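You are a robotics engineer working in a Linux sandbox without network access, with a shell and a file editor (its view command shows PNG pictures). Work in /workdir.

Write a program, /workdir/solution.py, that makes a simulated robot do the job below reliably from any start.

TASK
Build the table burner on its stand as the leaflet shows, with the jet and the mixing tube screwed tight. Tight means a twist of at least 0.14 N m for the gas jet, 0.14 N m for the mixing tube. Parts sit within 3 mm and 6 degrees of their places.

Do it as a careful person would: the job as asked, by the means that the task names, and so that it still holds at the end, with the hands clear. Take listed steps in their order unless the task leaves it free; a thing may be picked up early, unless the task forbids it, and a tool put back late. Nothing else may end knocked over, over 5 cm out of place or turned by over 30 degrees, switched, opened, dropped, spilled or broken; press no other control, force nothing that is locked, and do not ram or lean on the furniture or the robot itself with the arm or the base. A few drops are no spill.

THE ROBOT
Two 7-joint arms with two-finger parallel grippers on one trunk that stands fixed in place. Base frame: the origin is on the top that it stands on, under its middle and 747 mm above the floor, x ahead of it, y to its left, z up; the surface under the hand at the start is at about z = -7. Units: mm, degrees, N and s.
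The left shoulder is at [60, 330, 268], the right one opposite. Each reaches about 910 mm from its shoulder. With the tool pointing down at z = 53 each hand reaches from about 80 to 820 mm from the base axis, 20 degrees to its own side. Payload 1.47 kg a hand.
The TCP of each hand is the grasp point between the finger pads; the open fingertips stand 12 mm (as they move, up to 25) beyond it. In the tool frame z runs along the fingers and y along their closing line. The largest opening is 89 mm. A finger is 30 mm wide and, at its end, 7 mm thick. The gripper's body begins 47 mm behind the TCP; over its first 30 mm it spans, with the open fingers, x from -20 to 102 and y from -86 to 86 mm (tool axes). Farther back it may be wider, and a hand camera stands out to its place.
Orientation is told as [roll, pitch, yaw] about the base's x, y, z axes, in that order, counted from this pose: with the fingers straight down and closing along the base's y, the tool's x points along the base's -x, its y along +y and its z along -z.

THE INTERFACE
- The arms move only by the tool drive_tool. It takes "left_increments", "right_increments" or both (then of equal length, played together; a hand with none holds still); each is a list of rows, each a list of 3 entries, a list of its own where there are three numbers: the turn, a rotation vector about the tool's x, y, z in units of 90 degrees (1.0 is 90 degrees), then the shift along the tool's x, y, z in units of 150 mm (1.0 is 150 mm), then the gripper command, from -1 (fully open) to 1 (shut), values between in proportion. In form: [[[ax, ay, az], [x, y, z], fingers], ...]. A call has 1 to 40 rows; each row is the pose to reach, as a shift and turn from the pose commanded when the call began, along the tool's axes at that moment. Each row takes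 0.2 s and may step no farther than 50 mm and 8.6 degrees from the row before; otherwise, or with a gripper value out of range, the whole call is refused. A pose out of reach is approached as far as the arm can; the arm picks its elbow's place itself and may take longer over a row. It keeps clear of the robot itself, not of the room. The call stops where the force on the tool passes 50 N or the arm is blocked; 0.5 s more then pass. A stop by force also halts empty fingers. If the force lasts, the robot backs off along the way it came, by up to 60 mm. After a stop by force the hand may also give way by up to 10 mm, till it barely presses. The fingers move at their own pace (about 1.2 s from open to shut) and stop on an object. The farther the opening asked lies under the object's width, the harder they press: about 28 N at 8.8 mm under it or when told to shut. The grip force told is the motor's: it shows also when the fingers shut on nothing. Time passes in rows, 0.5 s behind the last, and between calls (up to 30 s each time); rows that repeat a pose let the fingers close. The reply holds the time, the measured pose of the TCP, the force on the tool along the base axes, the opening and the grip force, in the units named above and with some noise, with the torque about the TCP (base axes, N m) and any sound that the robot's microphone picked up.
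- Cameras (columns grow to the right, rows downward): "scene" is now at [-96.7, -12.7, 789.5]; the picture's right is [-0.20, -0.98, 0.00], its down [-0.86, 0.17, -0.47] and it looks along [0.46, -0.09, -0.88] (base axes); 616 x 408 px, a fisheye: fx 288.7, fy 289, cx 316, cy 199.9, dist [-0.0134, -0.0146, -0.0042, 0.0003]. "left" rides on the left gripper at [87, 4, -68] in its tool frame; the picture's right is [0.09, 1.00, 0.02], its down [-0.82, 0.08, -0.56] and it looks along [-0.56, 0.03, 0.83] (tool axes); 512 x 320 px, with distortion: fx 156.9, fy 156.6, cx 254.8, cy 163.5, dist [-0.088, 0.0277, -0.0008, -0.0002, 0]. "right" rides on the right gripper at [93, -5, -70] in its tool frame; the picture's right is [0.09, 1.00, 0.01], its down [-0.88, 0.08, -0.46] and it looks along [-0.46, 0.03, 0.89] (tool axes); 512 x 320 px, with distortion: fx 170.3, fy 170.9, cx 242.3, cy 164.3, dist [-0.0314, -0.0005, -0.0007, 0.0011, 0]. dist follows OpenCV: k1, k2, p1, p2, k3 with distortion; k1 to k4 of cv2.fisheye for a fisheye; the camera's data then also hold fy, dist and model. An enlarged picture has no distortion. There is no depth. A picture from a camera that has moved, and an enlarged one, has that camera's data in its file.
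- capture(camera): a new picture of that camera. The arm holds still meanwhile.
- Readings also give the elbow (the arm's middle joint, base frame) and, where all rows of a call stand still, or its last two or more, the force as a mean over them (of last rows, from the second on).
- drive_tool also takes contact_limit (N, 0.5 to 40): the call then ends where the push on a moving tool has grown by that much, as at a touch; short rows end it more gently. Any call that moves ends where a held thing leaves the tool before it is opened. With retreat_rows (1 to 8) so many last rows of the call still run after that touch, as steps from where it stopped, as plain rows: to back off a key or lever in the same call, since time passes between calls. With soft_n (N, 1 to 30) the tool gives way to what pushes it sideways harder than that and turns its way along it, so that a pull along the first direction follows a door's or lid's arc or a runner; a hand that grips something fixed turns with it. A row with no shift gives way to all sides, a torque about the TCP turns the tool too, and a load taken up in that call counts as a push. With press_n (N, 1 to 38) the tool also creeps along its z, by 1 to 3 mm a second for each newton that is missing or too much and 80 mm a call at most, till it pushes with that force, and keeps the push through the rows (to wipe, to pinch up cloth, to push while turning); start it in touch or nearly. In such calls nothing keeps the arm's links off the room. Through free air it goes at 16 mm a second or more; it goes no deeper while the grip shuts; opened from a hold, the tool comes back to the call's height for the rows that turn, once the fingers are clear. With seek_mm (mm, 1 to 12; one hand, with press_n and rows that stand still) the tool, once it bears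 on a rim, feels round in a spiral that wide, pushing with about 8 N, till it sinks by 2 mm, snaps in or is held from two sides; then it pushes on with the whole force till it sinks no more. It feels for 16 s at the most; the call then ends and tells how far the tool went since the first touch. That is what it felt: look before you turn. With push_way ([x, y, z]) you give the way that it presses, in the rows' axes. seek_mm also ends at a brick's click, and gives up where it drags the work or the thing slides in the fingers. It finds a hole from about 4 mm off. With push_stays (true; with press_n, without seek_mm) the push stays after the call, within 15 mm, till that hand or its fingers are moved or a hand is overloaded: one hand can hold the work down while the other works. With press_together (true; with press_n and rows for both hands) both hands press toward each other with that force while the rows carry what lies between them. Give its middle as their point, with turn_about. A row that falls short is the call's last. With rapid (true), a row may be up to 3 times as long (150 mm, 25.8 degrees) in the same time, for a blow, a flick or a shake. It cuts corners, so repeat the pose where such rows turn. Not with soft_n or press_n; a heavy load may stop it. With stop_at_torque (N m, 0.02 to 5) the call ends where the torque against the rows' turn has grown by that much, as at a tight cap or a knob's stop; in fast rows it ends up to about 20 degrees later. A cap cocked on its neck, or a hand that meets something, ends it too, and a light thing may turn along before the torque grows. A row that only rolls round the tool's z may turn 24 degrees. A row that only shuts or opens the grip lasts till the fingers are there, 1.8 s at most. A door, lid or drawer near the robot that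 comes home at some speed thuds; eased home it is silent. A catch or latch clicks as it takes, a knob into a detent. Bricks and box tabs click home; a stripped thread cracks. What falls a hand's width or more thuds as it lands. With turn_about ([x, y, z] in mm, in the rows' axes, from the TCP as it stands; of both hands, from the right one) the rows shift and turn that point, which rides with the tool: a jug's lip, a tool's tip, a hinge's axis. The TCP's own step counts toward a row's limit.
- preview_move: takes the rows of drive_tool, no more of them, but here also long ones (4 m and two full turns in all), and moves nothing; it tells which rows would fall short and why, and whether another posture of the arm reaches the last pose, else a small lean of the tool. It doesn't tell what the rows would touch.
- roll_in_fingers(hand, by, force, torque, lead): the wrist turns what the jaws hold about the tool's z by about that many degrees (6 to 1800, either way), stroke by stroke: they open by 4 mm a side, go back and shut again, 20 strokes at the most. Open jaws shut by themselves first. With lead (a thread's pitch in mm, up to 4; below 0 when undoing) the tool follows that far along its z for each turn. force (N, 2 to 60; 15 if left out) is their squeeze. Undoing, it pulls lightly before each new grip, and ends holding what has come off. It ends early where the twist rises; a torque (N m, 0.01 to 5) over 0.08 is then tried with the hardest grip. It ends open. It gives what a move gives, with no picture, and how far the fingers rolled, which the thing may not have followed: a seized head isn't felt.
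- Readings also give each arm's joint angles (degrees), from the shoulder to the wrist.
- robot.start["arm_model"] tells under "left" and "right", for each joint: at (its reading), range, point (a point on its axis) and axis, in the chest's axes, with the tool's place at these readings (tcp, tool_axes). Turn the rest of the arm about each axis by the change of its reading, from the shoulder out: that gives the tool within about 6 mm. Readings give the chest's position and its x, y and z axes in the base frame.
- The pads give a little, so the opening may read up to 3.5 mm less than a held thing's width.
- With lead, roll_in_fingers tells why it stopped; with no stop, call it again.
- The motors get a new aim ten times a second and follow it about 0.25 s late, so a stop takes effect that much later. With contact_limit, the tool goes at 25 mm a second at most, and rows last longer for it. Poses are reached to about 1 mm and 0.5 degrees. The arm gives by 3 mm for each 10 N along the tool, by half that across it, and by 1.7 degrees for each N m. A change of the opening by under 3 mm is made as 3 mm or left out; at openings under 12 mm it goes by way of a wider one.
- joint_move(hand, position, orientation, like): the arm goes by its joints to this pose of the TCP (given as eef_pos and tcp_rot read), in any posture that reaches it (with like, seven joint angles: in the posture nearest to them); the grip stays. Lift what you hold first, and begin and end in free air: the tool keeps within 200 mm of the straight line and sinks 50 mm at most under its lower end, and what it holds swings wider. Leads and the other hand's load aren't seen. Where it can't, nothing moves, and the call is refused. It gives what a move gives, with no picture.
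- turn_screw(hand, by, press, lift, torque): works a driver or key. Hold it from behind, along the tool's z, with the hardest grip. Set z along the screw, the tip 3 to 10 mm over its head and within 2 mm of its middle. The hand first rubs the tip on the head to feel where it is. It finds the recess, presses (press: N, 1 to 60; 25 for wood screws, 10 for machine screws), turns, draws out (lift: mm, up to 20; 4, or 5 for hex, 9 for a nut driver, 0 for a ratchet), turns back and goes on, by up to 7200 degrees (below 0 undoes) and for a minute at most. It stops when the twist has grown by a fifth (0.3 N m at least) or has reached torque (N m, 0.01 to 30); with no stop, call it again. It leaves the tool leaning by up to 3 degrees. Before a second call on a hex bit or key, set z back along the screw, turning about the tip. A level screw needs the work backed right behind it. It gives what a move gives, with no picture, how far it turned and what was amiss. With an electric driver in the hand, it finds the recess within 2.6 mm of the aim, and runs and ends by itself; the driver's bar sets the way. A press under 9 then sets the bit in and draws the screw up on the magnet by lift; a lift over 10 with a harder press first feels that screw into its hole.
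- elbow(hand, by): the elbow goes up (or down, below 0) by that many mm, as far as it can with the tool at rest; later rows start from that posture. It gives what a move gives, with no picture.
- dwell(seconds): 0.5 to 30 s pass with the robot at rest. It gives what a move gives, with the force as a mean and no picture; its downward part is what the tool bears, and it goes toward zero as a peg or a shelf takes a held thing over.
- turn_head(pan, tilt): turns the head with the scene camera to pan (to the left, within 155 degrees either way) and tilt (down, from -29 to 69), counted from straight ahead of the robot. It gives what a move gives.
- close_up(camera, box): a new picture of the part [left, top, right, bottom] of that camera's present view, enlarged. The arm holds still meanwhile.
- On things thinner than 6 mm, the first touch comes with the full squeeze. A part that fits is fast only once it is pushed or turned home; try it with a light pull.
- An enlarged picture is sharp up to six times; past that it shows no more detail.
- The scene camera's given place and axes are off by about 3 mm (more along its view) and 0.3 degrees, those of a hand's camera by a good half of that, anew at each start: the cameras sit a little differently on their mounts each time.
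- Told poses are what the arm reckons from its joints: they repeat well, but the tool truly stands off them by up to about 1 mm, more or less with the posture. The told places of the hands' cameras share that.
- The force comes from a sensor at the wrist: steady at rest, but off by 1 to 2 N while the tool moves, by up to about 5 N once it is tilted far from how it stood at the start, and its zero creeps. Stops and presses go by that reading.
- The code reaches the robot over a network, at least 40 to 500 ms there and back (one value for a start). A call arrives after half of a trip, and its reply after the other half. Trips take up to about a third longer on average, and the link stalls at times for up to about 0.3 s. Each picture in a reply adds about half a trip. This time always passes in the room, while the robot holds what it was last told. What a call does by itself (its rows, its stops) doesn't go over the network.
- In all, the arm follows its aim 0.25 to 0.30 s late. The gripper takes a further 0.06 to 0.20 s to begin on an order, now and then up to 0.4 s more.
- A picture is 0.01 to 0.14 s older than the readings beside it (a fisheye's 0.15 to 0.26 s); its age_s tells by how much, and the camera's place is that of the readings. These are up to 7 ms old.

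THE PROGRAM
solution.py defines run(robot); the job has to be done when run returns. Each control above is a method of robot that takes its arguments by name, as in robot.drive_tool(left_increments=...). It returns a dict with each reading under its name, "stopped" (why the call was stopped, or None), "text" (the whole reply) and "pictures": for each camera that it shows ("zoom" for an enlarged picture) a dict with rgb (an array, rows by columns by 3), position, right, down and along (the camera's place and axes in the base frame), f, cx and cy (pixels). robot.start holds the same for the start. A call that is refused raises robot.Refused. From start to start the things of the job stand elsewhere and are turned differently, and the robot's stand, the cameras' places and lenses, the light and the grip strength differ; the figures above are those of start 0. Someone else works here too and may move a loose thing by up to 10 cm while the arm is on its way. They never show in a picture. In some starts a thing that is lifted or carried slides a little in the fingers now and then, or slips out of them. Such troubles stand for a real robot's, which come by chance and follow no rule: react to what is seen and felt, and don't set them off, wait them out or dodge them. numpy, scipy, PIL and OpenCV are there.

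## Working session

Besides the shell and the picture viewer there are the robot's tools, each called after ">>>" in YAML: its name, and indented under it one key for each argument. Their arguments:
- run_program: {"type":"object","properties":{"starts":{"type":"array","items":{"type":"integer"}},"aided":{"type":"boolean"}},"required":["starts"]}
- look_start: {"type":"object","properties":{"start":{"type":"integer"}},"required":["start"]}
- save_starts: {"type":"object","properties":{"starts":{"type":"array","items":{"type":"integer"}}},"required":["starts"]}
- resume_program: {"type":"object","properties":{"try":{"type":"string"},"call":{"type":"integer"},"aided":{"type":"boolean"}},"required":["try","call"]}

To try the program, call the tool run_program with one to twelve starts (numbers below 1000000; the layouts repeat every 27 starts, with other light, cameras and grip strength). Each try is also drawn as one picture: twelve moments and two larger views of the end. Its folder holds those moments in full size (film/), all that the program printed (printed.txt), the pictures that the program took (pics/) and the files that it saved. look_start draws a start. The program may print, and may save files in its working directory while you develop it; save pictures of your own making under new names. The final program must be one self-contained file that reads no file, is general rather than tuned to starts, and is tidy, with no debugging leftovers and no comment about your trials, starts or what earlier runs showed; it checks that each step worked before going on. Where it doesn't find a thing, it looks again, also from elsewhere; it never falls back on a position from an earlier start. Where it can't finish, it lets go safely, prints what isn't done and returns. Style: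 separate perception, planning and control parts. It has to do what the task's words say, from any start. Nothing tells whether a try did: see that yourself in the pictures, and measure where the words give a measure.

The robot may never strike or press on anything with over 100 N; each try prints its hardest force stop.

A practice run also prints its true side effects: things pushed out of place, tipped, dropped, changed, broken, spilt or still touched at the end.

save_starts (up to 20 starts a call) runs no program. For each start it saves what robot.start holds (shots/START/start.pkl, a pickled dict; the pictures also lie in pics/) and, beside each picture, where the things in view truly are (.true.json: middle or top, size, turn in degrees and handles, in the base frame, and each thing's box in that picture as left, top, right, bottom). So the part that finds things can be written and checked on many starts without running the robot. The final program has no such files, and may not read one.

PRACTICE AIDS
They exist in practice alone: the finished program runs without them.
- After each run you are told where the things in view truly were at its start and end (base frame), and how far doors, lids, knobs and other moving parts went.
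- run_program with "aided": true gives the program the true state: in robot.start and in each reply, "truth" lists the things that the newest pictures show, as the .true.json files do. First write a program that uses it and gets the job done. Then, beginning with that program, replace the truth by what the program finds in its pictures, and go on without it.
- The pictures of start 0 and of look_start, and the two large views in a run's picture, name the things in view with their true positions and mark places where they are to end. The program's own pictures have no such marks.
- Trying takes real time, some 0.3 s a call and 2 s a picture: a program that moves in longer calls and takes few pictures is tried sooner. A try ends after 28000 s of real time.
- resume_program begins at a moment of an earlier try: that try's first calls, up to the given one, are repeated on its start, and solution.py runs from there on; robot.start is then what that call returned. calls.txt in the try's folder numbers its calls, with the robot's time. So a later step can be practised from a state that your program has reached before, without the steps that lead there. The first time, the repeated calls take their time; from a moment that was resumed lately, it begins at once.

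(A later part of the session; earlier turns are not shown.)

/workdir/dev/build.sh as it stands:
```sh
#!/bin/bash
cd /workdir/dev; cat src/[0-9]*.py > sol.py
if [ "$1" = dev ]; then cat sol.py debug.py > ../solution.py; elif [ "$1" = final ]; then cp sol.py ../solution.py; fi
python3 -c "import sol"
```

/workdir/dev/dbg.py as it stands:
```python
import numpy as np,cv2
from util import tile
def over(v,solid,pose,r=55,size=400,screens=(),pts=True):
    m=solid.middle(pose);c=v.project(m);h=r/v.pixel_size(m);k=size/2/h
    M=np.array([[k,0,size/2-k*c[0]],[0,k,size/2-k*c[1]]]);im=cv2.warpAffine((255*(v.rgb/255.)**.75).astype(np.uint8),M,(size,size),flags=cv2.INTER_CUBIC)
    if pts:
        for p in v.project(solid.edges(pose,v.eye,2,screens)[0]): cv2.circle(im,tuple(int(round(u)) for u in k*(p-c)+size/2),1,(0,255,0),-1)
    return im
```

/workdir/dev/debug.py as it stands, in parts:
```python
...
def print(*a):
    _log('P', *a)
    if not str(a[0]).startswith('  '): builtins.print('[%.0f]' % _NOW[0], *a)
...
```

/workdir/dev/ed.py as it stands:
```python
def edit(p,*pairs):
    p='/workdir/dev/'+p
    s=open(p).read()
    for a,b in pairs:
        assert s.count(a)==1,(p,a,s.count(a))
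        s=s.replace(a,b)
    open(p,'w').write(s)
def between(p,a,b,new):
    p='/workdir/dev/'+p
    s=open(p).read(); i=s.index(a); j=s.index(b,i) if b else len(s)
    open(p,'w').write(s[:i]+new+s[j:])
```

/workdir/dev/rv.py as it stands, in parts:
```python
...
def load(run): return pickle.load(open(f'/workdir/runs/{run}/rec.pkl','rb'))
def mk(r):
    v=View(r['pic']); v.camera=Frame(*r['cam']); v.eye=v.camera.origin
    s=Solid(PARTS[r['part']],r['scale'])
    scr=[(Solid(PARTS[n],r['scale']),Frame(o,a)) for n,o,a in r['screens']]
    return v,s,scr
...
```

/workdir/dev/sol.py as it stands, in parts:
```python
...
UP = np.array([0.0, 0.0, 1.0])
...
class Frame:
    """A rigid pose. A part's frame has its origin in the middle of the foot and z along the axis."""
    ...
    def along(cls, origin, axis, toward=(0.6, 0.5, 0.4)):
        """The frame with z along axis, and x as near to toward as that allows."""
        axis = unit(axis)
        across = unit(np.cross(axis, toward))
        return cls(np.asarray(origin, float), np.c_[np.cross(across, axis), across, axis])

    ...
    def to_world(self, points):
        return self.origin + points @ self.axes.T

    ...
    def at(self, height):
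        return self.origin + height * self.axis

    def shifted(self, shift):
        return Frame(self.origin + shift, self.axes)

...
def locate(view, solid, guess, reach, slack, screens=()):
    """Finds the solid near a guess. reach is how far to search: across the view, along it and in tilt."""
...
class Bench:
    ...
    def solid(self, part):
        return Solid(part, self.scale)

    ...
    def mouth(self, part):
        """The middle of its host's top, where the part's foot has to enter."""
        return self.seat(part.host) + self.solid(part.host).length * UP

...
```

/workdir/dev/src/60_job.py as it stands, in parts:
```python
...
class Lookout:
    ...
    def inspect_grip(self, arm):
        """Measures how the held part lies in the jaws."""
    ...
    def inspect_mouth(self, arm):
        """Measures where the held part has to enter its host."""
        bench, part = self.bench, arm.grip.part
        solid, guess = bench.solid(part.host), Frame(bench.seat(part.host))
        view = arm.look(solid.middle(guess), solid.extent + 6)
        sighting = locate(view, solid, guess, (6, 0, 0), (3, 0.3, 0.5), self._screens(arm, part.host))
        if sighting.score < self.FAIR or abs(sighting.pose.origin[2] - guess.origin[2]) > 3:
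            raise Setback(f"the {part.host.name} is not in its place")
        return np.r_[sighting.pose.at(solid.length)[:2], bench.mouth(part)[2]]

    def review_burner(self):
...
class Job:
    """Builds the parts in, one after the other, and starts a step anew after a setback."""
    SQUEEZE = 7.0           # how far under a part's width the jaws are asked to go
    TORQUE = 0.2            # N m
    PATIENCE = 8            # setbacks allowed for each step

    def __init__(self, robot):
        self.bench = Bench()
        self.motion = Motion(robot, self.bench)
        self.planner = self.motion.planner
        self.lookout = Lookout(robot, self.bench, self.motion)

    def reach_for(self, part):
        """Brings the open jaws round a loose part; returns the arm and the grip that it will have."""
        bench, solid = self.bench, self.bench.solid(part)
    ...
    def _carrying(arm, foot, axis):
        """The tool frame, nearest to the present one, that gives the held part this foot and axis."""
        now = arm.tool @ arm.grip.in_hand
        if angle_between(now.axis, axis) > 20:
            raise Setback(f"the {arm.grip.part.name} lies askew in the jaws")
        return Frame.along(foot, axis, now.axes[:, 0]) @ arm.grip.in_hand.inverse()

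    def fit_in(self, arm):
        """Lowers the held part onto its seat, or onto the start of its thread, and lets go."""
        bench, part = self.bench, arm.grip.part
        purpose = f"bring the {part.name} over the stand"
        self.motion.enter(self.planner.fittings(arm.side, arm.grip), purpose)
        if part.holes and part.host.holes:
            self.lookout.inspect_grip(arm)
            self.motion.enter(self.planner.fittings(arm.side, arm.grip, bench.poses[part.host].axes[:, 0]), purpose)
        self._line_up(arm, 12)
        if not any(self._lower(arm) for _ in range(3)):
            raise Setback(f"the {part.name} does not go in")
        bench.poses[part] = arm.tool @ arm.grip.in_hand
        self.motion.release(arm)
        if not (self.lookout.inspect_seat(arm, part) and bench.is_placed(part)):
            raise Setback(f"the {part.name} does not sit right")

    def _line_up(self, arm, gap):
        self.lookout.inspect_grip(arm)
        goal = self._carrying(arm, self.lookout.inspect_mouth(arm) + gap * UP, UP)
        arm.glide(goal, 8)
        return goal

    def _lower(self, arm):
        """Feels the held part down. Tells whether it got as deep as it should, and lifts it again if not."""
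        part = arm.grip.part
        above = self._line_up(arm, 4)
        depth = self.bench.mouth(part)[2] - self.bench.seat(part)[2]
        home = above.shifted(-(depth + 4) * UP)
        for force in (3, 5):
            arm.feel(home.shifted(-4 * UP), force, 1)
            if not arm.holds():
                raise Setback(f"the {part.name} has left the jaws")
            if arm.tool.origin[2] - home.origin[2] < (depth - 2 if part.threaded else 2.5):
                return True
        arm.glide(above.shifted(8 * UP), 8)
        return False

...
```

```bash
cd /workdir && ls runs | tail -30 | tr '\n' ' '; echo; for r in runs/020_start87 runs/020_start90; do echo == $r; n=$(grep -n "does not go in" $r/log.txt | head -1 | cut -d: -f1); sed -n "$((n-50)),$((n))p" $r/log.txt | cut -c1-210; grep -n "T clay" $r/log.txt | tail -2; done
```

```text
018_start62 018_start63 018_start64 018_start65 018_start66 018_start67 019_start68 019_start69 019_start70 019_start71 019_start72 019_start73 019_start74 019_start75 019_start76 019_start77 019_start78 019_start79 020_start80 020_start81 020_start82 020_start83 020_start84 020_start85 020_start86 020_start87 020_start88 020_start89 020_start90 020_start91 
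== runs/020_start87
[ 568]   . drive l  [339.2, -103.9, 217.9] [-0.2, 0.3, 60.0] F [-0.5, -0.3, -0.8] w 29.6 17.6 
[ 568]   T tall mantle [339.0, -104.0, 216.0] tilt 0
[ 568]  CARRIED [ 6. -0. -6.  0.  1. -1. -1.]
[ 569]  LOC70 <genexpr> tall mantle score 0.68 foot [ 339.4  -103.86  189.52] d [-0.05  1.32 -1.46] az 165 tilt 0.6 dang 0.6
[ 569]  LOC71 <genexpr> tall mantle score 0.66 foot [ 339.35 -103.84  189.4 ] d [0.02 1.48 8.42] az 120 tilt 0.5 dang 0.3
[ 569]  INHAND [-0.51 -0.04 28.28] [  0.44   0.33 -57.3 ]
[ 569]  LOC72 inspect_mouth clay burner head score 0.71 foot [ 339.91 -105.53  133.82] d [ 0.12 -0.92  1.12] az 84 tilt 0.8 dang 0.8
[ 571]   . drive l  [340.2, -105.3, 199.9] [0.3, 0.5, 60.0] F [-0.3, 0.1, -0.7] w 29.6 18.0 
[ 571]   T tall mantle [340.0, -105.0, 198.0] tilt 1
[ 571]  LOC73 <genexpr> tall mantle score 0.65 foot [ 340.31 -104.79  171.47] d [ 0.08  0.17 -0.15] az -72 tilt 0.1 dang 0.1
[ 571]  LOC74 <genexpr> tall mantle score 0.65 foot [ 340.27 -104.81  171.27] d [0.21 0.41 9.65] az 53 tilt 0.6 dang 0.6
[ 571]  INHAND [-0.71  0.04 28.63] [ -0.12   0.22 -57.3 ]
[ 571]  LOC75 inspect_mouth clay burner head score 0.68 foot [ 340.06 -105.14  133.96] d [ 0.21 -0.65  1.26] az 111 tilt 0.3 dang 0.3
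[ 573]   . drive l  [339.7, -106.1, 192.0] [0.2, -0.4, 60.0] F [0.0, 0.1, -0.7] w 29.6 17.9 
[ 573]   T tall mantle [340.0, -106.0, 190.0] tilt 0
[ 576]   . drive l {'contact_limit': 3} [340.2, -105.7, 185.2] [0.2, -0.4, 60.0] F [0.1, 0.5, 0.2] w 29.6 17.5  stopped in row 10 (left hand): TOUCH; the commanded pose now lies on the row's line, as far along 
[ 576]   T tall mantle [340.0, -106.0, 183.0] tilt 0
[ 577]   . drive l {'contact_limit': 5} [340.0, -105.7, 184.4] [0.2, -0.4, 60.0] F [0.2, 0.9, 0.3] w 29.6 17.8  stopped in row 5 (left hand): TOUCH; the commanded pose now lies on the row's line, as far along a
[ 577]   T clay burner head [340.0, -105.0, 145.0] tilt 0
[ 577]   T tall mantle [340.0, -106.0, 183.0] tilt 1
[ 579]   . drive l  [339.9, -105.8, 200.2] [0.4, 0.3, 60.1] F [0.0, -0.4, -0.3] w 29.6 17.9 
[ 579]   T tall mantle [340.0, -106.0, 198.0] tilt 0
[ 579]  LOC76 <genexpr> tall mantle score 0.67 foot [ 339.83 -105.32  171.72] d [-0.33 -0.47  0.16] az -95 tilt 0.5 dang 0.8
[ 579]  LOC77 <genexpr> tall mantle score 0.66 foot [ 339.85 -105.33  171.65] d [-0.27 -0.4  10.08] az -83 tilt 0.3 dang 0.7
[ 579]  INHAND [-0.53  0.1  28.48] [  0.73   0.2  -57.3 ]
[ 579]  LOC78 inspect_mouth clay burner head score 0.71 foot [ 339.9  -105.35  133.  ] d [ 0.1  -0.85  0.3 ] az 79 tilt 0.3 dang 0.3
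[ 580]   . drive l  [339.6, -105.6, 191.5] [0.1, 0.8, 60.0] F [-0.3, -0.3, -0.7] w 29.6 16.8 
[ 580]   T tall mantle [340.0, -106.0, 190.0] tilt 0
[ 583]   . drive l {'contact_limit': 3} [340.4, -105.0, 184.5] [0.1, 0.7, 60.0] F [0.1, 0.5, -0.3] w 29.6 18.2  stopped in row 10 (left hand): TOUCH; the commanded pose now lies on the row's line, as far along 
[ 583]   T tall mantle [340.0, -105.0, 183.0] tilt 0
[ 585]   . drive l {'contact_limit': 5} [340.7, -105.2, 184.7] [0.1, 0.7, 60.0] F [-0.3, 0.1, -0.4] w 29.6 17.3  stopped in row 5 (left hand): TOUCH; the commanded pose now lies on the row's line, as far along 
[ 585]   T tall mantle [341.0, -105.0, 183.0] tilt 0
[ 586]   . drive l  [339.4, -105.6, 199.9] [0.1, 0.7, 60.5] F [-0.2, 0.1, -0.7] w 29.6 17.3 
[ 586]   T tall mantle [340.0, -106.0, 198.0] tilt 0
[ 586]  LOC79 <genexpr> tall mantle score 0.67 foot [ 339.76 -105.1   171.63] d [0.4  0.23 0.21] az -161 tilt 0.1 dang 0.1
[ 586]  LOC80 <genexpr> tall mantle score 0.66 foot [ 339.76 -105.09  171.65] d [ 0.38  0.21 10.23] az -139 tilt 0.2 dang 0.2
[ 586]  INHAND [-0.96 -0.12 28.26] [  0.79   0.18 -57.29]
[ 586]  LOC81 inspect_mouth clay burner head score 0.74 foot [ 339.69 -105.83  133.98] d [-0.15 -1.36  1.28] az 116 tilt 0.2 dang 0.2
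[ 588]   . drive l  [339.6, -106.6, 191.0] [0.1, 0.7, 60.5] F [-0.2, 0.1, -0.6] w 29.6 17.3 
[ 588]   T tall mantle [340.0, -107.0, 189.0] tilt 0
[ 590]   . drive l {'contact_limit': 3} [340.1, -105.4, 185.0] [0.1, 0.7, 60.5] F [-0.1, 0.4, 0.0] w 29.6 17.9  stopped in row 10 (left hand): TOUCH; the commanded pose now lies on the row's line, as far along 
[ 590]   T tall mantle [340.0, -106.0, 183.0] tilt 0
[ 592]   . drive l {'contact_limit': 5} [340.0, -105.9, 185.2] [0.5, 0.9, 60.6] F [0.0, 0.5, 0.3] w 29.6 17.5  stopped in row 5 (left hand): TOUCH; the commanded pose now lies on the row's line, as far along as
[ 592]   T pierced gallery [340.0, -104.0, 124.0] tilt 1
[ 592]   T clay burner head [340.0, -105.0, 145.0] tilt 1
[ 592]   T tall mantle [340.0, -106.0, 183.0] tilt 1
[ 593]   . drive l  [338.3, -106.8, 199.6] [0.0, 0.7, 60.6] F [0.1, 0.4, -0.8] w 29.6 17.5 
[ 593]   T pierced gallery [340.0, -104.0, 124.0] tilt 0
[ 593]   T clay burner head [340.0, -105.0, 145.0] tilt 0
[ 593]   T tall mantle [338.0, -107.0, 198.0] tilt 0
[ 593] P Setback: the tall mantle does not go in.
555:[ 750]   T clay burner head [341.0, -105.0, 145.0] tilt 1
560:[ 752]   T clay burner head [341.0, -105.0, 145.0] tilt 0
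== runs/020_start90
[ 608]  SWING-LOADED [-32.  -4.  28.  -1.  17.   2. -15.] dist 1
[ 610]   . joint r  [218.8, -53.8, 208.2] [-0.3, -0.1, -110.0] F [1.2, -1.0, -0.6] w 29.7 18.5 q [ 60 -29   0 147   0  62 -10] dq 0
[ 610]   T tall mantle [218.0, -55.0, 207.0] tilt 0
[ 610]  CARRIED [-0.  0.  0. -0.  0.  0. -0.]
[ 611]   T tall mantle [219.0, -55.0, 207.0] tilt 0
[ 611]  LOC71 <genexpr> tall mantle score 0.63 foot [218.73 -55.29 179.69] d [-0.1  -1.81 -1.57] az -54 tilt 0.7 dang 0.6
[ 611]  LOC72 <genexpr> tall mantle score 0.59 foot [218.69 -55.44 179.45] d [-0.24 -2.17  8.19] az -80 tilt 1.1 dang 1.0
[ 611]  INHAND [-1.46  0.5  28.81] [ -0.4    0.29 -57.3 ]
[ 611]   T tall mantle [218.0, -55.0, 207.0] tilt 0
[ 611]  LOC73 inspect_mouth clay burner head score 0.74 foot [219.11 -52.66 122.33] d [0.38 0.7  0.55] az 149 tilt 0.1 dang 0.1
[ 613]   . drive r  [219.2, -51.2, 188.5] [0.3, -0.3, -110.0] F [1.3, -0.9, -0.5] w 29.7 18.8 
[ 613]   T tall mantle [219.0, -53.0, 187.0] tilt 0
[ 613]  LOC74 <genexpr> tall mantle score 0.59 foot [219.4  -52.99 159.6 ] d [-0.   -0.3  -0.11] az -118 tilt 0.7 dang 0.6
[ 613]  LOC75 <genexpr> tall mantle score 0.50 foot [221.02 -54.1  159.11] d [ 0.27 -1.3   9.36] az -173 tilt 3.3 dang 3.3
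[ 613]  INHAND [-1.47  0.65 28.91] [ -1.     0.2  -57.29]
[ 613]   T tall mantle [219.0, -53.0, 188.0] tilt 0
[ 613]  LOC76 inspect_mouth clay burner head score 0.70 foot [219.13 -52.81 122.03] d [0.4  0.49 0.25] az -100 tilt 0.2 dang 0.2
[ 614]   . drive r  [218.9, -50.5, 181.1] [0.6, -1.0, -110.0] F [1.1, -0.8, -0.3] w 29.7 18.8 
[ 614]   T tall mantle [218.0, -52.0, 180.0] tilt 1
[ 617]   . drive r {'contact_limit': 3} [219.4, -50.2, 173.0] [0.1, -1.2, -110.0] F [1.0, -1.0, 0.1] w 29.0 18.2  stopped in row 11 (right hand): TOUCH; the commanded pose now lies on the row's line, as far alo
[ 617]   T tall mantle [220.0, -51.0, 172.0] tilt 5
[ 618]   . drive r {'contact_limit': 5} [218.9, -50.1, 172.8] [0.1, -1.2, -110.0] F [1.2, -1.3, 0.1] w 29.0 18.0  stopped in row 4 (right hand): TOUCH; the commanded pose now lies on the row's line, as far alon
[ 618]   T clay burner head [218.0, -53.0, 135.0] tilt 0
[ 618]   T tall mantle [219.0, -51.0, 172.0] tilt 6
[ 620]   . drive r  [219.0, -51.4, 188.8] [0.1, -1.0, -110.1] F [1.2, -0.9, -0.7] w 29.0 17.9 
[ 620]   T tall mantle [219.0, -52.0, 188.0] tilt 5
[ 620]  LOC77 <genexpr> tall mantle score 0.61 foot [218.53 -53.82 160.34] d [0.6  1.48 0.34] az 59 tilt 4.6 dang 4.6
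[ 620]  LOC78 <genexpr> tall mantle score 0.46 foot [217.62 -58.01 153.06] d [-1.22 -5.96  3.1 ] az -83 tilt 3.2 dang 3.1
[ 620]  INHAND [-1.93  0.34 28.5 ] [  3.48   0.99 -57.19]
[ 620]   T tall mantle [219.0, -51.0, 188.0] tilt 5
[ 620]  LOC79 inspect_mouth clay burner head score 0.71 foot [219.03 -52.17 122.05] d [0.29 1.1  0.27] az -109 tilt 0.4 dang 0.4
[ 622]   . drive r  [218.0, -52.1, 181.4] [1.2, 3.8, -110.0] F [1.3, -0.9, -0.5] w 29.0 18.1 
[ 622]   T tall mantle [218.0, -52.0, 180.0] tilt 1
[ 624]   . drive r {'contact_limit': 3} [218.5, -51.6, 174.0] [1.2, 3.7, -110.0] F [1.2, -0.7, -0.4] w 29.0 17.5  stopped in row 9 (right hand): TOUCH; the commanded pose now lies on the row's line, as far alon
[ 624]   T tall mantle [218.0, -52.0, 173.0] tilt 1
[ 625]   . drive r {'contact_limit': 5} [218.6, -51.4, 174.0] [1.2, 3.7, -110.0] F [0.9, -0.9, -0.5] w 29.0 18.0  stopped in row 4 (right hand): TOUCH; the commanded pose now lies on the row's line, as far alon
[ 625]   T tall mantle [219.0, -52.0, 173.0] tilt 1
[ 626]   . drive r  [218.3, -52.1, 188.7] [0.7, 3.1, -110.0] F [1.2, -0.7, -0.8] w 29.0 17.6 
[ 626]   T tall mantle [218.0, -53.0, 187.0] tilt 1
[ 626]  LOC80 <genexpr> tall mantle score 0.62 foot [218.74 -52.85 159.99] d [-0.01 -0.04 -0.16] az 44 tilt 0.7 dang 0.3
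[ 626]  LOC81 <genexpr> tall mantle score 0.61 foot [218.72 -52.86 159.92] d [-0.04 -0.11  9.78] az 35 tilt 0.6 dang 0.1
[ 626]  INHAND [-2.11  0.32 28.65] [  3.76   1.02 -57.17]
[ 626]  LOC82 inspect_mouth clay burner head score 0.73 foot [219.33 -51.95 122.03] d [0.56 1.32 0.25] az -121 tilt 0.4 dang 0.4
[ 628]   . drive r  [218.4, -51.9, 180.6] [1.0, 3.8, -110.0] F [1.0, -0.9, -0.6] w 29.0 17.5 
[ 628]   T tall mantle [219.0, -52.0, 179.0] tilt 1
[ 630]   . drive r {'contact_limit': 3} [218.5, -51.9, 173.9] [1.0, 3.7, -110.0] F [1.1, -1.3, 0.1] w 29.0 17.8  stopped in row 10 (right hand): TOUCH; the commanded pose now lies on the row's line, as far alon
[ 630]   T tall mantle [219.0, -52.0, 173.0] tilt 1
[ 632]   . drive r {'contact_limit': 5} [218.6, -51.8, 174.0] [1.0, 3.7, -110.0] F [1.1, -1.2, 0.0] w 29.0 17.6  stopped in row 4 (right hand): TOUCH; the commanded pose now lies on the row's line, as far along
[ 633]   . drive r  [218.7, -51.0, 188.9] [1.0, 3.8, -110.0] F [1.3, -1.0, -0.7] w 29.0 18.5 
[ 633]   T tall mantle [219.0, -51.0, 188.0] tilt 1
[ 633] P Setback: the tall mantle does not go in.
580:[ 773]   T clay burner head [219.0, -53.0, 135.0] tilt 0
584:[ 775]   T clay burner head [218.0, -53.0, 135.0] tilt 0
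```

```bash
cd /workdir/dev && sed -n 1,95p src/35_survey.py; cat sl.py | head -40
```

```text
@dataclass
class Slab:
    """A rectangular footprint on the table; x of its frame points away from the robot."""
    frame: Frame
    depth: float
    width: float

    def outside_by(self, points):
        local = self.frame.to_local(points)
        return np.maximum(abs(local[..., 0]) - self.depth / 2, abs(local[..., 1]) - self.width / 2)


class Bench:
    """What is known about the workplace."""

    def __init__(self):
        self.scale, self.table = 1.0, -5.0
        self.boards, self.leaflet = [], None
        self.poses, self.built = {}, []

    def solid(self, part):
        return Solid(part, self.scale)

    def middle(self, part):
        return self.solid(part).middle(self.poses[part])

    def others(self, *parts):
        """The solids and poses of all things but these."""
        return [(self.solid(other), pose) for other, pose in self.poses.items() if other not in parts]

    def seat(self, part):
        """Where the part's foot is once it is home."""
        return self.poses[STAND].at(part.seat * self.scale)

    def mouth(self, part):
        """The middle of its host's top, where the part's foot has to enter."""
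        return self.seat(part.host) + self.solid(part.host).length * UP

    def burner_top(self):
        return max(self.seat(part)[2] + self.solid(part).length for part in (STAND, *self.built))

    def move_stand(self, foot):
        shift = (foot - self.poses[STAND].origin) * (1, 1, 0)
        for part in (STAND, *self.built):
            self.poses[part] = self.poses[part].shifted(shift)

    def is_over_seat(self, part, height):
        """Whether the part stands straight on the burner's axis, no more than height over its seat."""
        pose = self.poses.get(part)
        if pose is None:
            return False
        x, y, z = pose.origin - self.seat(part)
        return math.hypot(x, y) < 3.3 and -4.5 < z < height and angle_between(pose.axis, UP) < 5.5

    def is_seated(self, part):
        return self.is_over_seat(part, 2.5)

    def is_placed(self, part):
        """Whether the part is seated, or stands on its thread."""
        return self.is_over_seat(part, self.mouth(part)[2] - self.seat(part)[2] - 1 if part.threaded else 4)

    def is_possible(self, part, pose):
        """Whether the part could rest there: sunk into nothing, and not afloat."""
        solid = self.solid(part)
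        middle = solid.middle(pose)
        clearance = min(self.solid(other).distance(self.poses[other], middle) for other in (STAND, *self.built))
        if clearance < 0:
            return pose.origin[2] > self.seat(part)[2] - 4.5
        height = middle[2] - solid.depth_under_middle(pose.axis) - self.table
        return height > -8 and (height < 32 or clearance < solid.extent)

    def ground(self, points):
        """The height of the table or board under each point."""
        on_board = np.zeros(points.shape[:-1], bool)
        for board in self.boards:
            on_board |= board.outside_by(points) < 0
        return self.table + on_board * BOARD_HEIGHT * self.scale


class Survey:
    """Finds things in a view of the whole table or a large part of it."""
    REGION = ((40, 680), (-660, 660))
    STEP, TILE, SHORTLIST = 2.5, 80.0, 18
    LEAST, SURE = 0.28, 0.42        # scores

    def __init__(self, view, bench):
        self.view, self.bench, self.tints = view, bench, view.tints()
        x, y = np.meshgrid(*(np.arange(low, high, self.STEP) for low, high in self.REGION))
        spots = np.c_[x.ravel(), y.ravel(), np.full(x.size, bench.table)]
        self.spots = spots[view.shows(spots)]
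        self.pixel = view.pixel_size(self.spots.mean(0))
        self.unexplained = np.ones(view.ridges.shape, np.float32)

    def _patches(self, mask, height):
        """The convex outlines, on a level plane, of the mask's large patches; largest first."""
import re,sys,glob,numpy as np
for d in sorted(glob.glob('/workdir/runs/%s_*'%sys.argv[1])):
    L=open(d+'/log.txt').read().split('\n'); n=0; out=[]
    g=''
    for i,l in enumerate(L):
        if 'GRASPS' in l: g=l
        m=re.search(r'inspect_grip (.*) score (\S+) foot .* d \[(.*?)\].*dang (\S+)',l)
        if m:
            n+=1
            dd=np.array(m[3].split(),float)
            if np.linalg.norm(dd)>1.8 or float(m[4])>4: out.append('   %s slide %s %s d %s dang %s'%(l[:6],m[1],m[2],dd,m[4]))
        if 'left the tool' in l and ' P ' not in l: out.append('   %s SLIP %s | %s'%(l[:6],l[9:45],g[14:]))
    sq=[float(x) for x in re.findall(r' w \S+ (\d\d\.\d)','\n'.join(L))]
    print(d[-7:],'inspections',n,'squeeze',np.percentile(sq,[10,50,90])); print('\n'.join(out))
```

```bash
cd /workdir/dev && cat > mo.py <<'E'
import pickle,glob,sys,numpy as np,collections,re
np.set_printoptions(precision=2,suppress=True)
D=collections.defaultdict(list); N=collections.defaultdict(list)
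for run in sys.argv[1:]:
  for d in sorted(glob.glob('/workdir/runs/%s_*'%run)):
    try: R=pickle.load(open(d+'/rec.pkl','rb'))
    except Exception: continue
    c=collections.Counter()
    for r in R:
        if r['who']=='inspect_mouth':
            cam=r['cam'][0]; g=r['guess'][0]; p=r['pose'][0]
            u=(cam-g)*(1,1,0); u/=np.linalg.norm(u); v=np.cross((0,0,1),u)
            L={'clay burner head':26,'pierced gallery':36,'mixing tube':63,'gas jet':21,'burner stand':52}[r['part']]*r['scale']
            e=p+L*r['pose'][1][:,2]-g-(0,0,L)
            D[r['part']].append((e@u,e@v,e[2])); c[r['part']]+=1
    for k,v in c.items(): N[k].append(v)
for k,v in D.items():
    v=np.array(v); print(k,len(v),'mean',v.mean(0),'sd',v.std(0),'corr xz %.2f'%np.corrcoef(v[:,0],v[:,2])[0,1], N[k])
E
python3 mo.py 018 019 020
```

```text
burner stand 71 mean [ 0.03 -0.05  0.05] sd [0.5  0.33 0.17] corr xz -0.14 [2, 2, 2, 2, 2, 2, 2, 2, 2, 2, 2, 2, 2, 2, 2, 2, 3, 2, 2, 2, 2, 2, 2, 2, 2, 2, 2, 2, 2, 2, 2, 2, 2, 2, 2]
gas jet 58 mean [ 0.07 -0.05  0.31] sd [0.62 0.49 0.33] corr xz 0.11 [2, 2, 2, 2, 2, 2, 2, 2, 2, 2, 2, 2, 2, 2, 2, 2, 2, 2, 2, 2, 2, 2, 2, 2, 2, 2, 2, 2, 2]
mixing tube 115 mean [-0.22 -0.08  0.09] sd [0.65 0.37 0.43] corr xz -0.06 [6, 4, 4, 4, 4, 4, 4, 4, 4, 5, 4, 4, 4, 4, 4, 4, 4, 4, 4, 4, 4, 4, 4, 4, 4, 4, 4, 4]
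pierced gallery 106 mean [ 0.02 -0.09 -0.42] sd [0.81 0.46 0.33] corr xz -0.17 [4, 4, 4, 4, 4, 2, 4, 4, 4, 4, 4, 4, 4, 4, 4, 4, 4, 4, 4, 4, 4, 4, 4, 4, 4, 4, 4]
clay burner head 75 mean [ 0.7  -0.05  0.31] sd [0.81 0.44 0.5 ] corr xz 0.10 [3, 2, 2, 2, 2, 2, 3, 2, 6, 2, 2, 2, 2, 2, 2, 2, 2, 2, 2, 3, 2, 3, 8, 3, 2, 6, 4]
```

```bash
cd /workdir/dev && cat rv.py && python3 rv.py ../runs/020_start87 72 81 s480 && cp /tmp/o.png /tmp/o1.png && python3 rv.py ../runs/020_start87 72 81 raw s480 && python3 -c "
from PIL import Image
a=Image.open('/tmp/o1.png');b=Image.open('/tmp/o.png');c=Image.new('RGB',(a.width,a.height+b.height));c.paste(a,(0,0));c.paste(b,(0,a.height));c.save('/tmp/o.png');print(c.size)"
```

```text
"""rv.py RUN idx... : overlay of recorded locate calls"""
import sys,pickle,numpy as np,cv2
from sol import *
from dbg import over
from util import tile
PARTS={p.name:p for p in (STAND,PEG,RING)+BUILD_ORDER}
def load(run): return pickle.load(open(f'/workdir/runs/{run}/rec.pkl','rb'))
def mk(r):
    v=View(r['pic']); v.camera=Frame(*r['cam']); v.eye=v.camera.origin
    s=Solid(PARTS[r['part']],r['scale'])
    scr=[(Solid(PARTS[n],r['scale']),Frame(o,a)) for n,o,a in r['screens']]
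    return v,s,scr
if __name__=='__main__':
    R=load(sys.argv[1]); ims=[]
    raw='raw' in sys.argv
    size=next((int(a[1:]) for a in sys.argv[2:] if a[0]=='s' and a[1:].isdigit()),400)
    idx=[int(a) for a in sys.argv[2:] if a.lstrip('-').isdigit()]
    for i in idx:
        r=R[i]; v,s,scr=mk(r); rr=math.hypot(s.radius,s.length/2)+8
        for pts in ([False,True] if raw else [True]):
            im=over(v,s,Frame(*r['pose']),rr,size,scr,pts)
            cv2.putText(im,f"{i} {r['who']} {r['part'][-7:]} {r['score']:.2f}",(2,12),0,0.45,(255,255,0)); ims.append(im)
    tile(ims,min(len(ims),1600//size),'/tmp/o.png')
(960, 1440)
```

View /tmp/o.png

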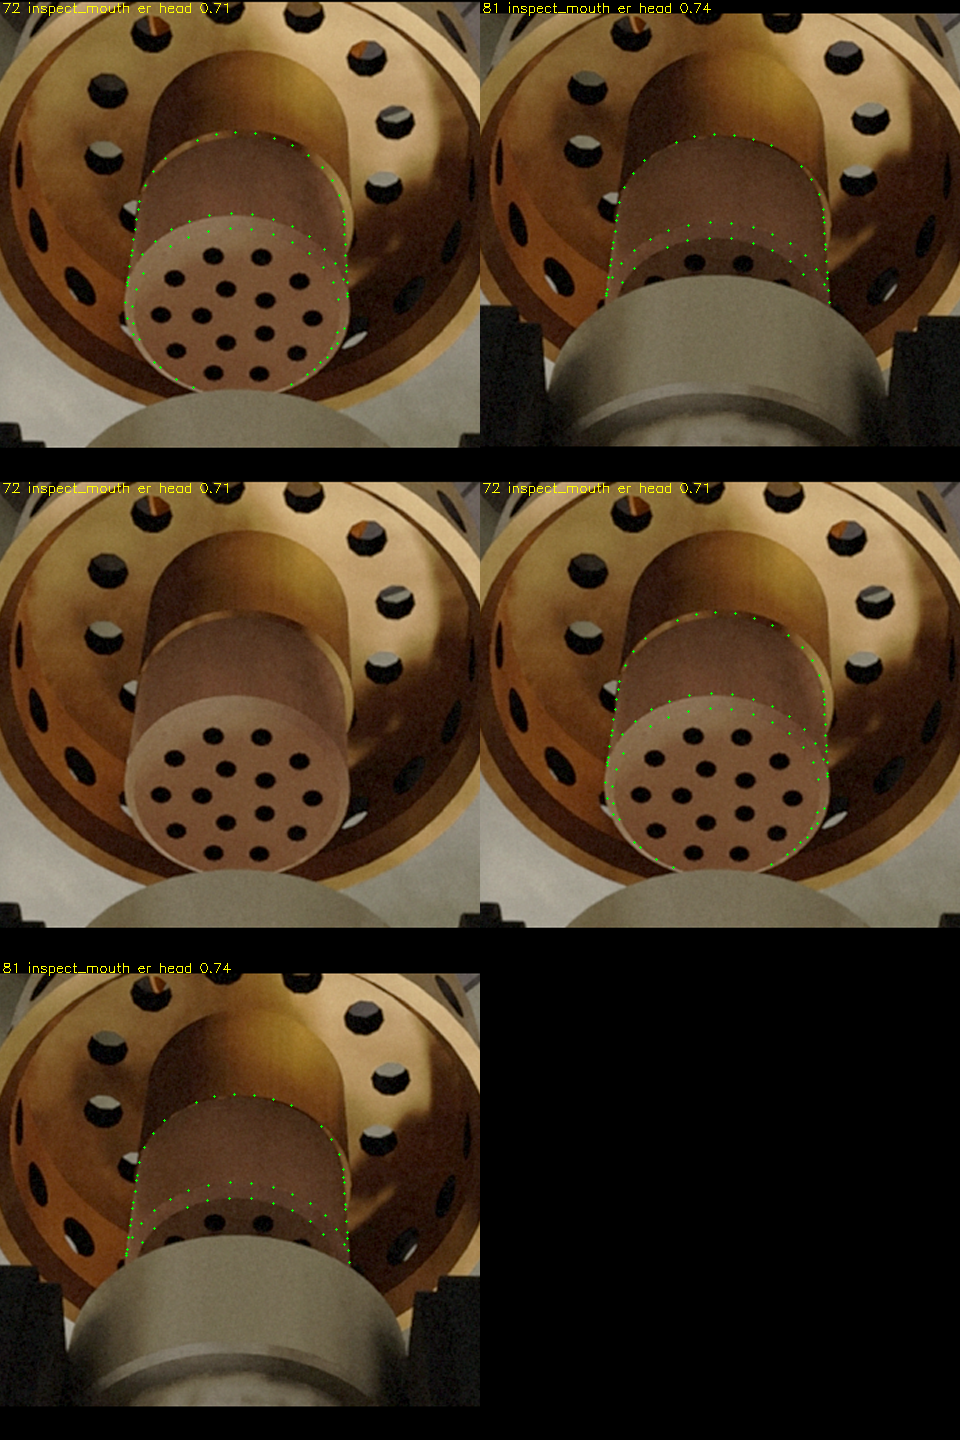

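```bash
cd /workdir/dev && sed -n 1,260p src/30_perception.py
```

```text
# ----------------------------------------------------------------------------------------------
# Perception: the edges that a solid of revolution would show are matched with a picture's edges.
# ----------------------------------------------------------------------------------------------

class Solid:
    """A part at its true size."""

    def __init__(self, part, scale):
        self.corners, self.holes = scale * np.array(part.outline, float), scale * np.array(part.holes)
        self.sides = np.roll(self.corners, -1, 0) - self.corners
        ways = unit(self.sides)
        self.sharp = (np.sum(ways * np.roll(ways, 1, 0), 1) < 0.94) & (self.corners[:, 0] > 0)
        self.radius, self.length = self.corners.max(0)
        self.extent = math.hypot(self.radius, self.length / 2)
        self.opaque = part.tint is not GLASS
        self.faint_edge = 0.025 if self.opaque else 0.01

    def middle(self, pose):
        return pose.at(self.length / 2)

    def centred(self, middle, axis):
        return Frame.along(middle - axis * self.length / 2, axis)

    def reversed(self, pose):
        return Frame.along(pose.at(self.length), -pose.axis, pose.axes[:, 0])

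    def depth_under_middle(self, axis):
        """How far the lowest point lies under the middle of the axis."""
        radii, heights = self.corners.T
        return float(np.max(radii * np.hypot(axis[0], axis[1]) - (heights - self.length / 2) * axis[2]))

    def distance(self, pose, points):
        """How far each point is from its surface; bores and hollows count as filled."""
        local = pose.to_local(points)
        radial, height = np.hypot(local[..., :1], local[..., 1:2]), local[..., 2:]
        outer = self.sides[:, 1] > 0.9
        starts, ends = self.corners[outer], (self.corners + self.sides)[outer]
        sideways = radial - np.maximum(starts[:, 0], ends[:, 0])
        lengthwise = np.maximum(starts[:, 1] - height, height - ends[:, 1])
        outside = np.hypot(np.maximum(sideways, 0), np.maximum(lengthwise, 0))
        return np.min(outside + np.minimum(np.maximum(sideways, lengthwise), 0), axis=-1)

    def hides(self, pose, points, eye):
        """Which points it hides from the eye: their rays are cut with the cone of each side."""
        corners, sides, points = self.corners, self.sides, pose.to_local(points)
        rays = unit(pose.to_local(eye) - points)
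        rise = np.where(abs(sides[:, 1]) < 1e-3, 1e-3, sides[:, 1])
        slope = sides[:, 0] / rise
        radius, growth = corners[:, 0] + slope * (points[:, 2:] - corners[:, 1]), slope * rays[:, 2:]
        a = np.sum(rays[:, :2] ** 2, 1, keepdims=True) - growth ** 2
        b = np.sum(points[:, :2] * rays[:, :2], 1, keepdims=True) - radius * growth
        c = np.sum(points[:, :2] ** 2, 1, keepdims=True) - radius ** 2
        square = b * b - a * c
        travel = (np.multiply.outer((-1, 1), np.sqrt(np.maximum(square, 0))) - b) / (a + 1e-15)
        share = (points[:, 2:] + travel * rays[:, 2:] - corners[:, 1]) / rise
        return np.any((square >= 0) & (travel > 0.3) & (share >= 0) & (share <= 1), axis=(0, 2))

    def edges(self, pose, eye, step, screens=()):
        """Points on the rims and silhouettes that the eye sees past the screens, and the edges' directions."""
        facing = pose.facing(eye - pose.origin)
        eye_out, _, eye_up = facing.to_local(eye)
        rims = self.corners[self.sharp]
        rim, share = spread_evenly(np.clip(2 * np.pi * rims[:, 0] / step, 8, 160))
        round_angle = 2 * np.pi * share

        walls = self.sides[:, 1] > 1.5
        starts, sides = self.corners[walls], self.sides[walls]
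        grazing = (starts[:, 0] + (eye_up - starts[:, 1]) * sides[:, 0] / sides[:, 1]) / max(eye_out, 1e-6)
        wall, share = spread_evenly(np.ceil(2 * np.hypot(*sides.T) / step) * (abs(grazing) < 1))
        on_wall, wall_angle = starts[wall] + share[:, None] * sides[wall], np.arccos(grazing[wall])

        section, angle = np.r_[rims[rim], on_wall, on_wall], np.r_[round_angle, wall_angle, -wall_angle]
        lengthwise = np.r_[np.zeros((len(rim), 2)), sides[wall], sides[wall]]
        around = np.arange(len(angle)) < len(rim)
        cos, sin = np.cos(angle), np.sin(angle)
        points = facing.to_world(np.c_[section[:, 0] * cos, section[:, 0] * sin, section[:, 1]])
        ways = np.c_[lengthwise[:, 0] * cos - around * sin, lengthwise[:, 0] * sin + around * cos, lengthwise[:, 1]]
        ways = unit(ways) @ facing.axes.T

        foreshortening = np.linalg.norm(np.cross(ways, unit(points - eye)), axis=1)
        evenly = np.diff(np.floor(np.cumsum(foreshortening)), prepend=0) > 0
        points, ways = points[evenly], ways[evenly]
        screens = [(self, pose)] + [(solid, place) for solid, place in screens if solid.opaque]
        seen = ~np.any([solid.hides(place, points, eye) for solid, place in screens], axis=0)
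        return points[seen], ways[seen]


def spread_evenly(counts):
    """For so many samples on each item: the item's index and the share along it, for every sample."""
    counts = counts.astype(int)
    items = np.repeat(np.arange(len(counts)), counts)
    return items, (np.arange(len(items)) - (np.cumsum(counts) - counts)[items] + 0.5) / counts[items]


class View:
    """An undistorted picture, its camera's pose and its field of oriented edges."""
    BINS = 12               # edge directions told apart in a scan

    def __init__(self, picture, correction=Frame(np.zeros(3))):
        self.rgb = picture["rgb"]
        self.camera = camera_frame(picture) @ correction
        self.eye = self.camera.origin
        self.focal, self.centre = picture["f"], np.array([picture["cx"], picture["cy"]])
        self.size = np.array(self.rgb.shape[1::-1])
        smooth = cv2.GaussianBlur(self.rgb.astype(np.float32), (0, 0), 0.8)
        level = 32 * (cv2.GaussianBlur(smooth, (0, 0), 6) + 40)
        dx, dy = cv2.Scharr(smooth, -1, 1, 0) / level, cv2.Scharr(smooth, -1, 0, 1) / level
        doubled = np.dstack([(dx * dx - dy * dy).mean(2), 2 * (dx * dy).mean(2)])
        contrast = np.sqrt(np.linalg.norm(doubled, axis=2)) + 1e-6
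        self.field = doubled / contrast[..., None]
        self.ridges = contrast * (contrast > 0.8 * cv2.dilate(contrast, np.ones((3, 3))))
        self._attention, self._widened = 1.0, {}

    def project(self, points):
        local = self.camera.to_local(points)
        return self.centre + self.focal * local[..., :2] / np.maximum(local[..., 2:], 1)

    def cast(self, pixels, height):
        """Where the rays through pixels meet a level plane."""
        rays = np.c_[(pixels - self.centre) / self.focal, np.ones(len(pixels))] @ self.camera.axes.T
        return self.eye + rays * (height - self.eye[2]) / rays[:, 2:]

    def shows(self, points):
        pixels = self.project(points)
        return np.all((pixels > 2) & (pixels < self.size - 3), axis=-1)

    def index(self, points, shifts=None):
        """The rows and columns of the points' pixels; with shifts, one line of them for each shift."""
        local = np.float32(self.camera.to_local(points).T)
        if shifts is not None:
            local = local[:, None] + np.float32(shifts @ self.camera.axes).T[..., None]
        gain = np.float32(self.focal) / np.maximum(local[2], 1)
        return tuple(np.clip(local[k] * gain + np.float32(self.centre[k] + 0.5), 0, int(self.size[k]) - 1).astype(int)
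                     for k in (1, 0))

    def pixel_size(self, point):
        return self.camera.to_local(point)[2] / self.focal

    def normals(self, points, ways):
        return unit((self.project(points + 0.01 * ways) - self.project(points))[:, ::-1] * (1, -1))

    def attend(self, weights):
        """Sets how much the edge at each pixel counts in scans."""
        self._attention, self._widened = weights, {}

    def widened_edges(self, radius, faint):
        """For each edge direction, the strength of the best such edge within radius pixels."""
        if (radius, faint) not in self._widened:
            ways = unit(self.field).astype(np.float32)
            strength = self._attention * edge_strength(self.ridges, faint)
            kernel = cv2.getStructuringElement(cv2.MORPH_ELLIPSE, (2 * radius + 1,) * 2)
            layers = []
            for angle in 2 * np.pi * np.arange(self.BINS) / self.BINS:
                aligned = ways @ np.float32([np.cos(angle), np.sin(angle)])
                layer = cv2.dilate(strength * np.clip(4 * aligned - 2.7, 0, 1), kernel)
                layers.append(np.pad((255 * layer[1:-1, 1:-1]).astype(np.uint8), 1))
            self._widened[radius, faint] = np.stack(layers)
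        return self._widened[radius, faint]

    def nearest_edges(self, pixels, normals, spread, faint):
        """The offset along each normal to the likeliest parallel edge, and a weight for that edge."""
        reach = math.ceil(2.5 * spread) + 1
        offsets = np.arange(-reach, reach + 0.1, 0.5)
        probes = (pixels[:, None] + offsets[:, None] * normals[:, None]).astype(np.float32)
        found = cv2.remap(self.field, probes, None, cv2.INTER_CUBIC)
        x, y = normals[:, :1], normals[:, 1:]
        aligned = found[..., 0] * (x * x - y * y) + found[..., 1] * 2 * x * y
        before, here, after = aligned[:, :-2], aligned[:, 1:-1], aligned[:, 2:]
        peak = (here > before) & (here >= after) & (here > 0.7 * np.linalg.norm(found[:, 1:-1], axis=2))
        places = offsets[1:-1] + peak * 0.25 * (after - before) / np.maximum(2 * here - before - after, 1e-6)
        weights = peak * edge_strength(here, faint) * np.exp(-0.25 * (places / spread) ** 2)
        best = np.arange(len(pixels)), weights.argmax(1)
        return places[best], weights[best]

    def tints(self):
        """Log red/green, blue/green and brightness of each pixel, against the picture's prevailing colour."""
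        logs = np.log(cv2.GaussianBlur(self.rgb.astype(np.float32), (0, 0), 1.5) + 4)
        red, green, blue = logs.transpose(2, 0, 1)
        tints = np.dstack([red - green, blue - green, green])
        covered = self.rgb.any(2)
        return (tints - np.median(tints[covered], axis=0)) * covered[..., None]


def edge_strength(contrast, faint):
    """Maps the relative change of brightness per pixel to 0..1; a faint edge counts half."""
    return contrast ** 2 / (contrast ** 2 + faint ** 2)


def direction_bins(normals):
    """Each edge's direction bin, and weights that keep one direction from ruling a score."""
    bins = np.rint(np.arctan2(normals[:, 1], normals[:, 0]) / np.pi * View.BINS).astype(int) % View.BINS
    weights = 1 / (np.bincount(bins)[bins] + len(bins) / View.BINS)
    return bins, weights / weights.sum()


def camera_frame(picture):
    axes = np.c_[picture["right"], picture["down"], picture["along"]]
    return Frame(np.array(picture["position"], float), Rotation.from_matrix(axes).as_matrix())


def stitch(pictures):
    """Joins enlarged pictures that one camera took from one place."""
    focal = max(picture["f"] for picture in pictures)
    corners = np.array([(np.array(corner) - (picture["cx"], picture["cy"])) * focal / picture["f"]
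                        for picture in pictures for corner in ((0, 0), picture["rgb"].shape[1::-1])])
    centre, size = -corners.min(0), tuple(int(extent) for extent in np.ptp(corners, axis=0))
    total = 0
    for picture in pictures:
        gain = focal / picture["f"]
        warp = np.c_[gain * np.eye(2), centre - gain * np.array([picture["cx"], picture["cy"]])]
        weight = np.outer(*(np.bartlett(count + 2)[1:-1] for count in picture["rgb"].shape[:2]))[..., None]
        layers = np.dstack([picture["rgb"] * weight, weight]).astype(np.float32)
        total = total + cv2.warpAffine(layers, warp, size, flags=cv2.INTER_CUBIC)
    rgb = np.clip(total[..., :3] / np.maximum(total[..., 3:], 1e-9), 0, 255)
    return dict(pictures[0], rgb=rgb, f=focal, cx=centre[0], cy=centre[1])


@dataclass
class Sighting:
    pose: Frame
    score: float            # mean strength of the picture's edges along the expected ones, 0 to 1


def fit(view, solid, pose, slack, screens=()):
    """Moves pose until the solid's edges lie on the picture's.

    slack is how far the pose may plausibly be off: sideways, in height and in tilt.
    """
    stiffness = np.array([slack[0], slack[0], slack[1]] + [math.radians(slack[2])] * 3) ** -2.0
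    start, change, score = pose, np.zeros(6), 0.0
    for spread in (1.5, 1.5, 1.0, 1.0, 0.7, 0.7, 0.5, 0.5, 0.4, 0.3):
        middle = solid.middle(pose)
        points, ways = solid.edges(pose, view.eye, 1.5, screens)
        shown = view.shows(points)
        if shown.sum() < max(20, len(shown) / 2):
            return Sighting(pose, 0.0)
        points, normals = points[shown], view.normals(points, ways)[shown]
        reach = max(spread / view.pixel_size(middle), 0.6)
        offsets, weights = view.nearest_edges(view.project(points), normals, reach, solid.faint_edge)
        local = view.camera.to_local(points)
        across = np.c_[normals, -np.sum(normals * local[:, :2], 1) / local[:, 2]] @ view.camera.axes.T
        rows = np.c_[across, np.cross(points - middle, across)] * (weights / spread)[:, None]
        misses = offsets * local[:, 2] / view.focal * weights / spread
        change += np.linalg.solve(rows.T @ rows + np.diag(stiffness), rows.T @ misses - stiffness * change)
        pose = solid.centred(solid.middle(start) + change[:3], Rotation.from_rotvec(change[3:]).apply(start.axis))
        score = float(weights @ direction_bins(normals)[1])
    return Sighting(pose, score)


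def scan(view, solid, axis, middles, step, screens=()):
    """The best two of many neighbouring places, step apart, by a rough edge score."""
    centre = middles.mean(0)
    points, ways = solid.edges(solid.centred(centre, axis), view.eye, solid.radius / 4, screens)
    bins, weights = direction_bins(view.normals(points, ways))
    layers = view.widened_edges(max(1, round(0.4 * step / view.pixel_size(centre))), solid.faint_edge)
    scores = layers[(bins, *view.index(points, middles - centre))] @ np.float32(weights / 255)
    return [(float(scores[k]), middles[k], axis) for k in np.argsort(-scores)[:2]]


def shortlist(solid, scanned, count):
```

```bash
cd /workdir/dev && export OMP_NUM_THREADS=1 OPENBLAS_NUM_THREADS=1 && cat > mo2.py <<'E'
import pickle,glob,sys,numpy as np,collections,re
from rv import *
np.set_printoptions(precision=2,suppress=True)
D=collections.defaultdict(list)
for run in sys.argv[1:]:
  for d in sorted(glob.glob('/workdir/runs/%s_*'%run)):
    try: R=pickle.load(open(d+'/rec.pkl','rb'))
    except Exception: continue
    k=0
    for r in R:
        if r['who']=='inspect_mouth' and r['part']=='clay burner head' and k<2:
            v,s,scr=mk(r); guess=Frame(*r['guess'])
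            cam=r['cam'][0]; g=r['guess'][0]
            u=(cam-g)*(1,1,0); u/=np.linalg.norm(u); w=np.cross((0,0,1),u)
            up=[(a,b.shifted(1.5*UP)) for a,b in scr[:-1]]+scr[-1:]
            for name,sl,sc in (('asis',(3,.3,.5),scr),('up',(3,.3,.5),up),('z',(3,.1,.5),scr),('upz',(3,.1,.5),up),('tilt',(3,.3,2),scr)):
                p=locate(v,s,guess,(6,0,0),sl,sc)
                e=p.pose.at(s.length)-guess.at(s.length)
                D[name,k].append((e@u,e@w,e[2],p.score))
            k+=1
for k,v in sorted(D.items()):
    v=np.array(v); print(k,len(v),'mean',v.mean(0),'sd',v.std(0),'min score %.2f'%v[:,3].min())
E
python3 mo2.py 018 019 020
```

```text
('asis', 0) 27 mean [ 0.74 -0.11  0.47  0.77] sd [0.82 0.4  0.41 0.04] min score 0.67
('asis', 1) 27 mean [ 0.87 -0.16  0.6   0.76] sd [0.77 0.42 0.6  0.05] min score 0.68
('tilt', 0) 27 mean [ 0.76 -0.11  0.52  0.77] sd [0.81 0.4  0.37 0.04] min score 0.67
('tilt', 1) 27 mean [ 0.68 -0.15  0.36  0.76] sd [0.75 0.41 0.42 0.04] min score 0.70
('up', 0) 27 mean [ 0.72 -0.11  0.47  0.76] sd [0.84 0.4  0.49 0.06] min score 0.55
('up', 1) 27 mean [ 0.55 -0.13  0.55  0.73] sd [0.95 0.42 0.67 0.08] min score 0.56
('upz', 0) 27 mean [ 0.58 -0.11  0.24  0.75] sd [0.83 0.4  0.5  0.06] min score 0.56
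('upz', 1) 27 mean [ 0.52 -0.14  0.41  0.73] sd [0.83 0.42 0.75 0.08] min score 0.57
('z', 0) 27 mean [ 0.58 -0.11  0.22  0.76] sd [0.81 0.4  0.46 0.04] min score 0.67
('z', 1) 27 mean [ 0.72 -0.16  0.39  0.76] sd [0.75 0.42 0.62 0.05] min score 0.68
```

```bash
cd /workdir/dev && python3 - <<'E'
from ed import *
edit('src/60_job.py',
('''        """Measures where the held part has to enter its host."""''','''        """Measures where the held part has to enter its host; x of that frame points toward the camera."""'''),
('''        return np.r_[sighting.pose.at(solid.length)[:2], bench.mouth(part)[2]]
''','''        mouth = np.r_[sighting.pose.at(solid.length)[:2], bench.mouth(part)[2]]
        return Frame.along(mouth, UP, view.eye - mouth)
'''),
('''    PATIENCE = 8            # setbacks allowed for each step
''','''    PATIENCE = 8            # setbacks allowed for each step
    AIMS = ((0, 0), (-1, 0), (-0.3, 0.9), (-0.3, -0.9), (1, 0))     # where to try, round the middle of a mouth
'''),
('''        self._line_up(arm, 12)
        if not any(self._lower(arm) for _ in range(3)):''','''        self._line_up(arm, (0, 0, 12))
        if not any(self._lower(arm, aim) for aim in self.AIMS):'''),
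('''    def _line_up(self, arm, gap):
        self.lookout.inspect_grip(arm)
        goal = self._carrying(arm, self.lookout.inspect_mouth(arm) + gap * UP, UP)
''','''    def _line_up(self, arm, offset):
        self.lookout.inspect_grip(arm)
        goal = self._carrying(arm, self.lookout.inspect_mouth(arm).to_world(np.array(offset)), UP)
'''),
('''    def _lower(self, arm):''','''    def _lower(self, arm, aim):'''),
('''        above = self._line_up(arm, 4)''','''        above = self._line_up(arm, (*aim, 4))'''))
E
./build.sh dev
```

```text
(no output)
```

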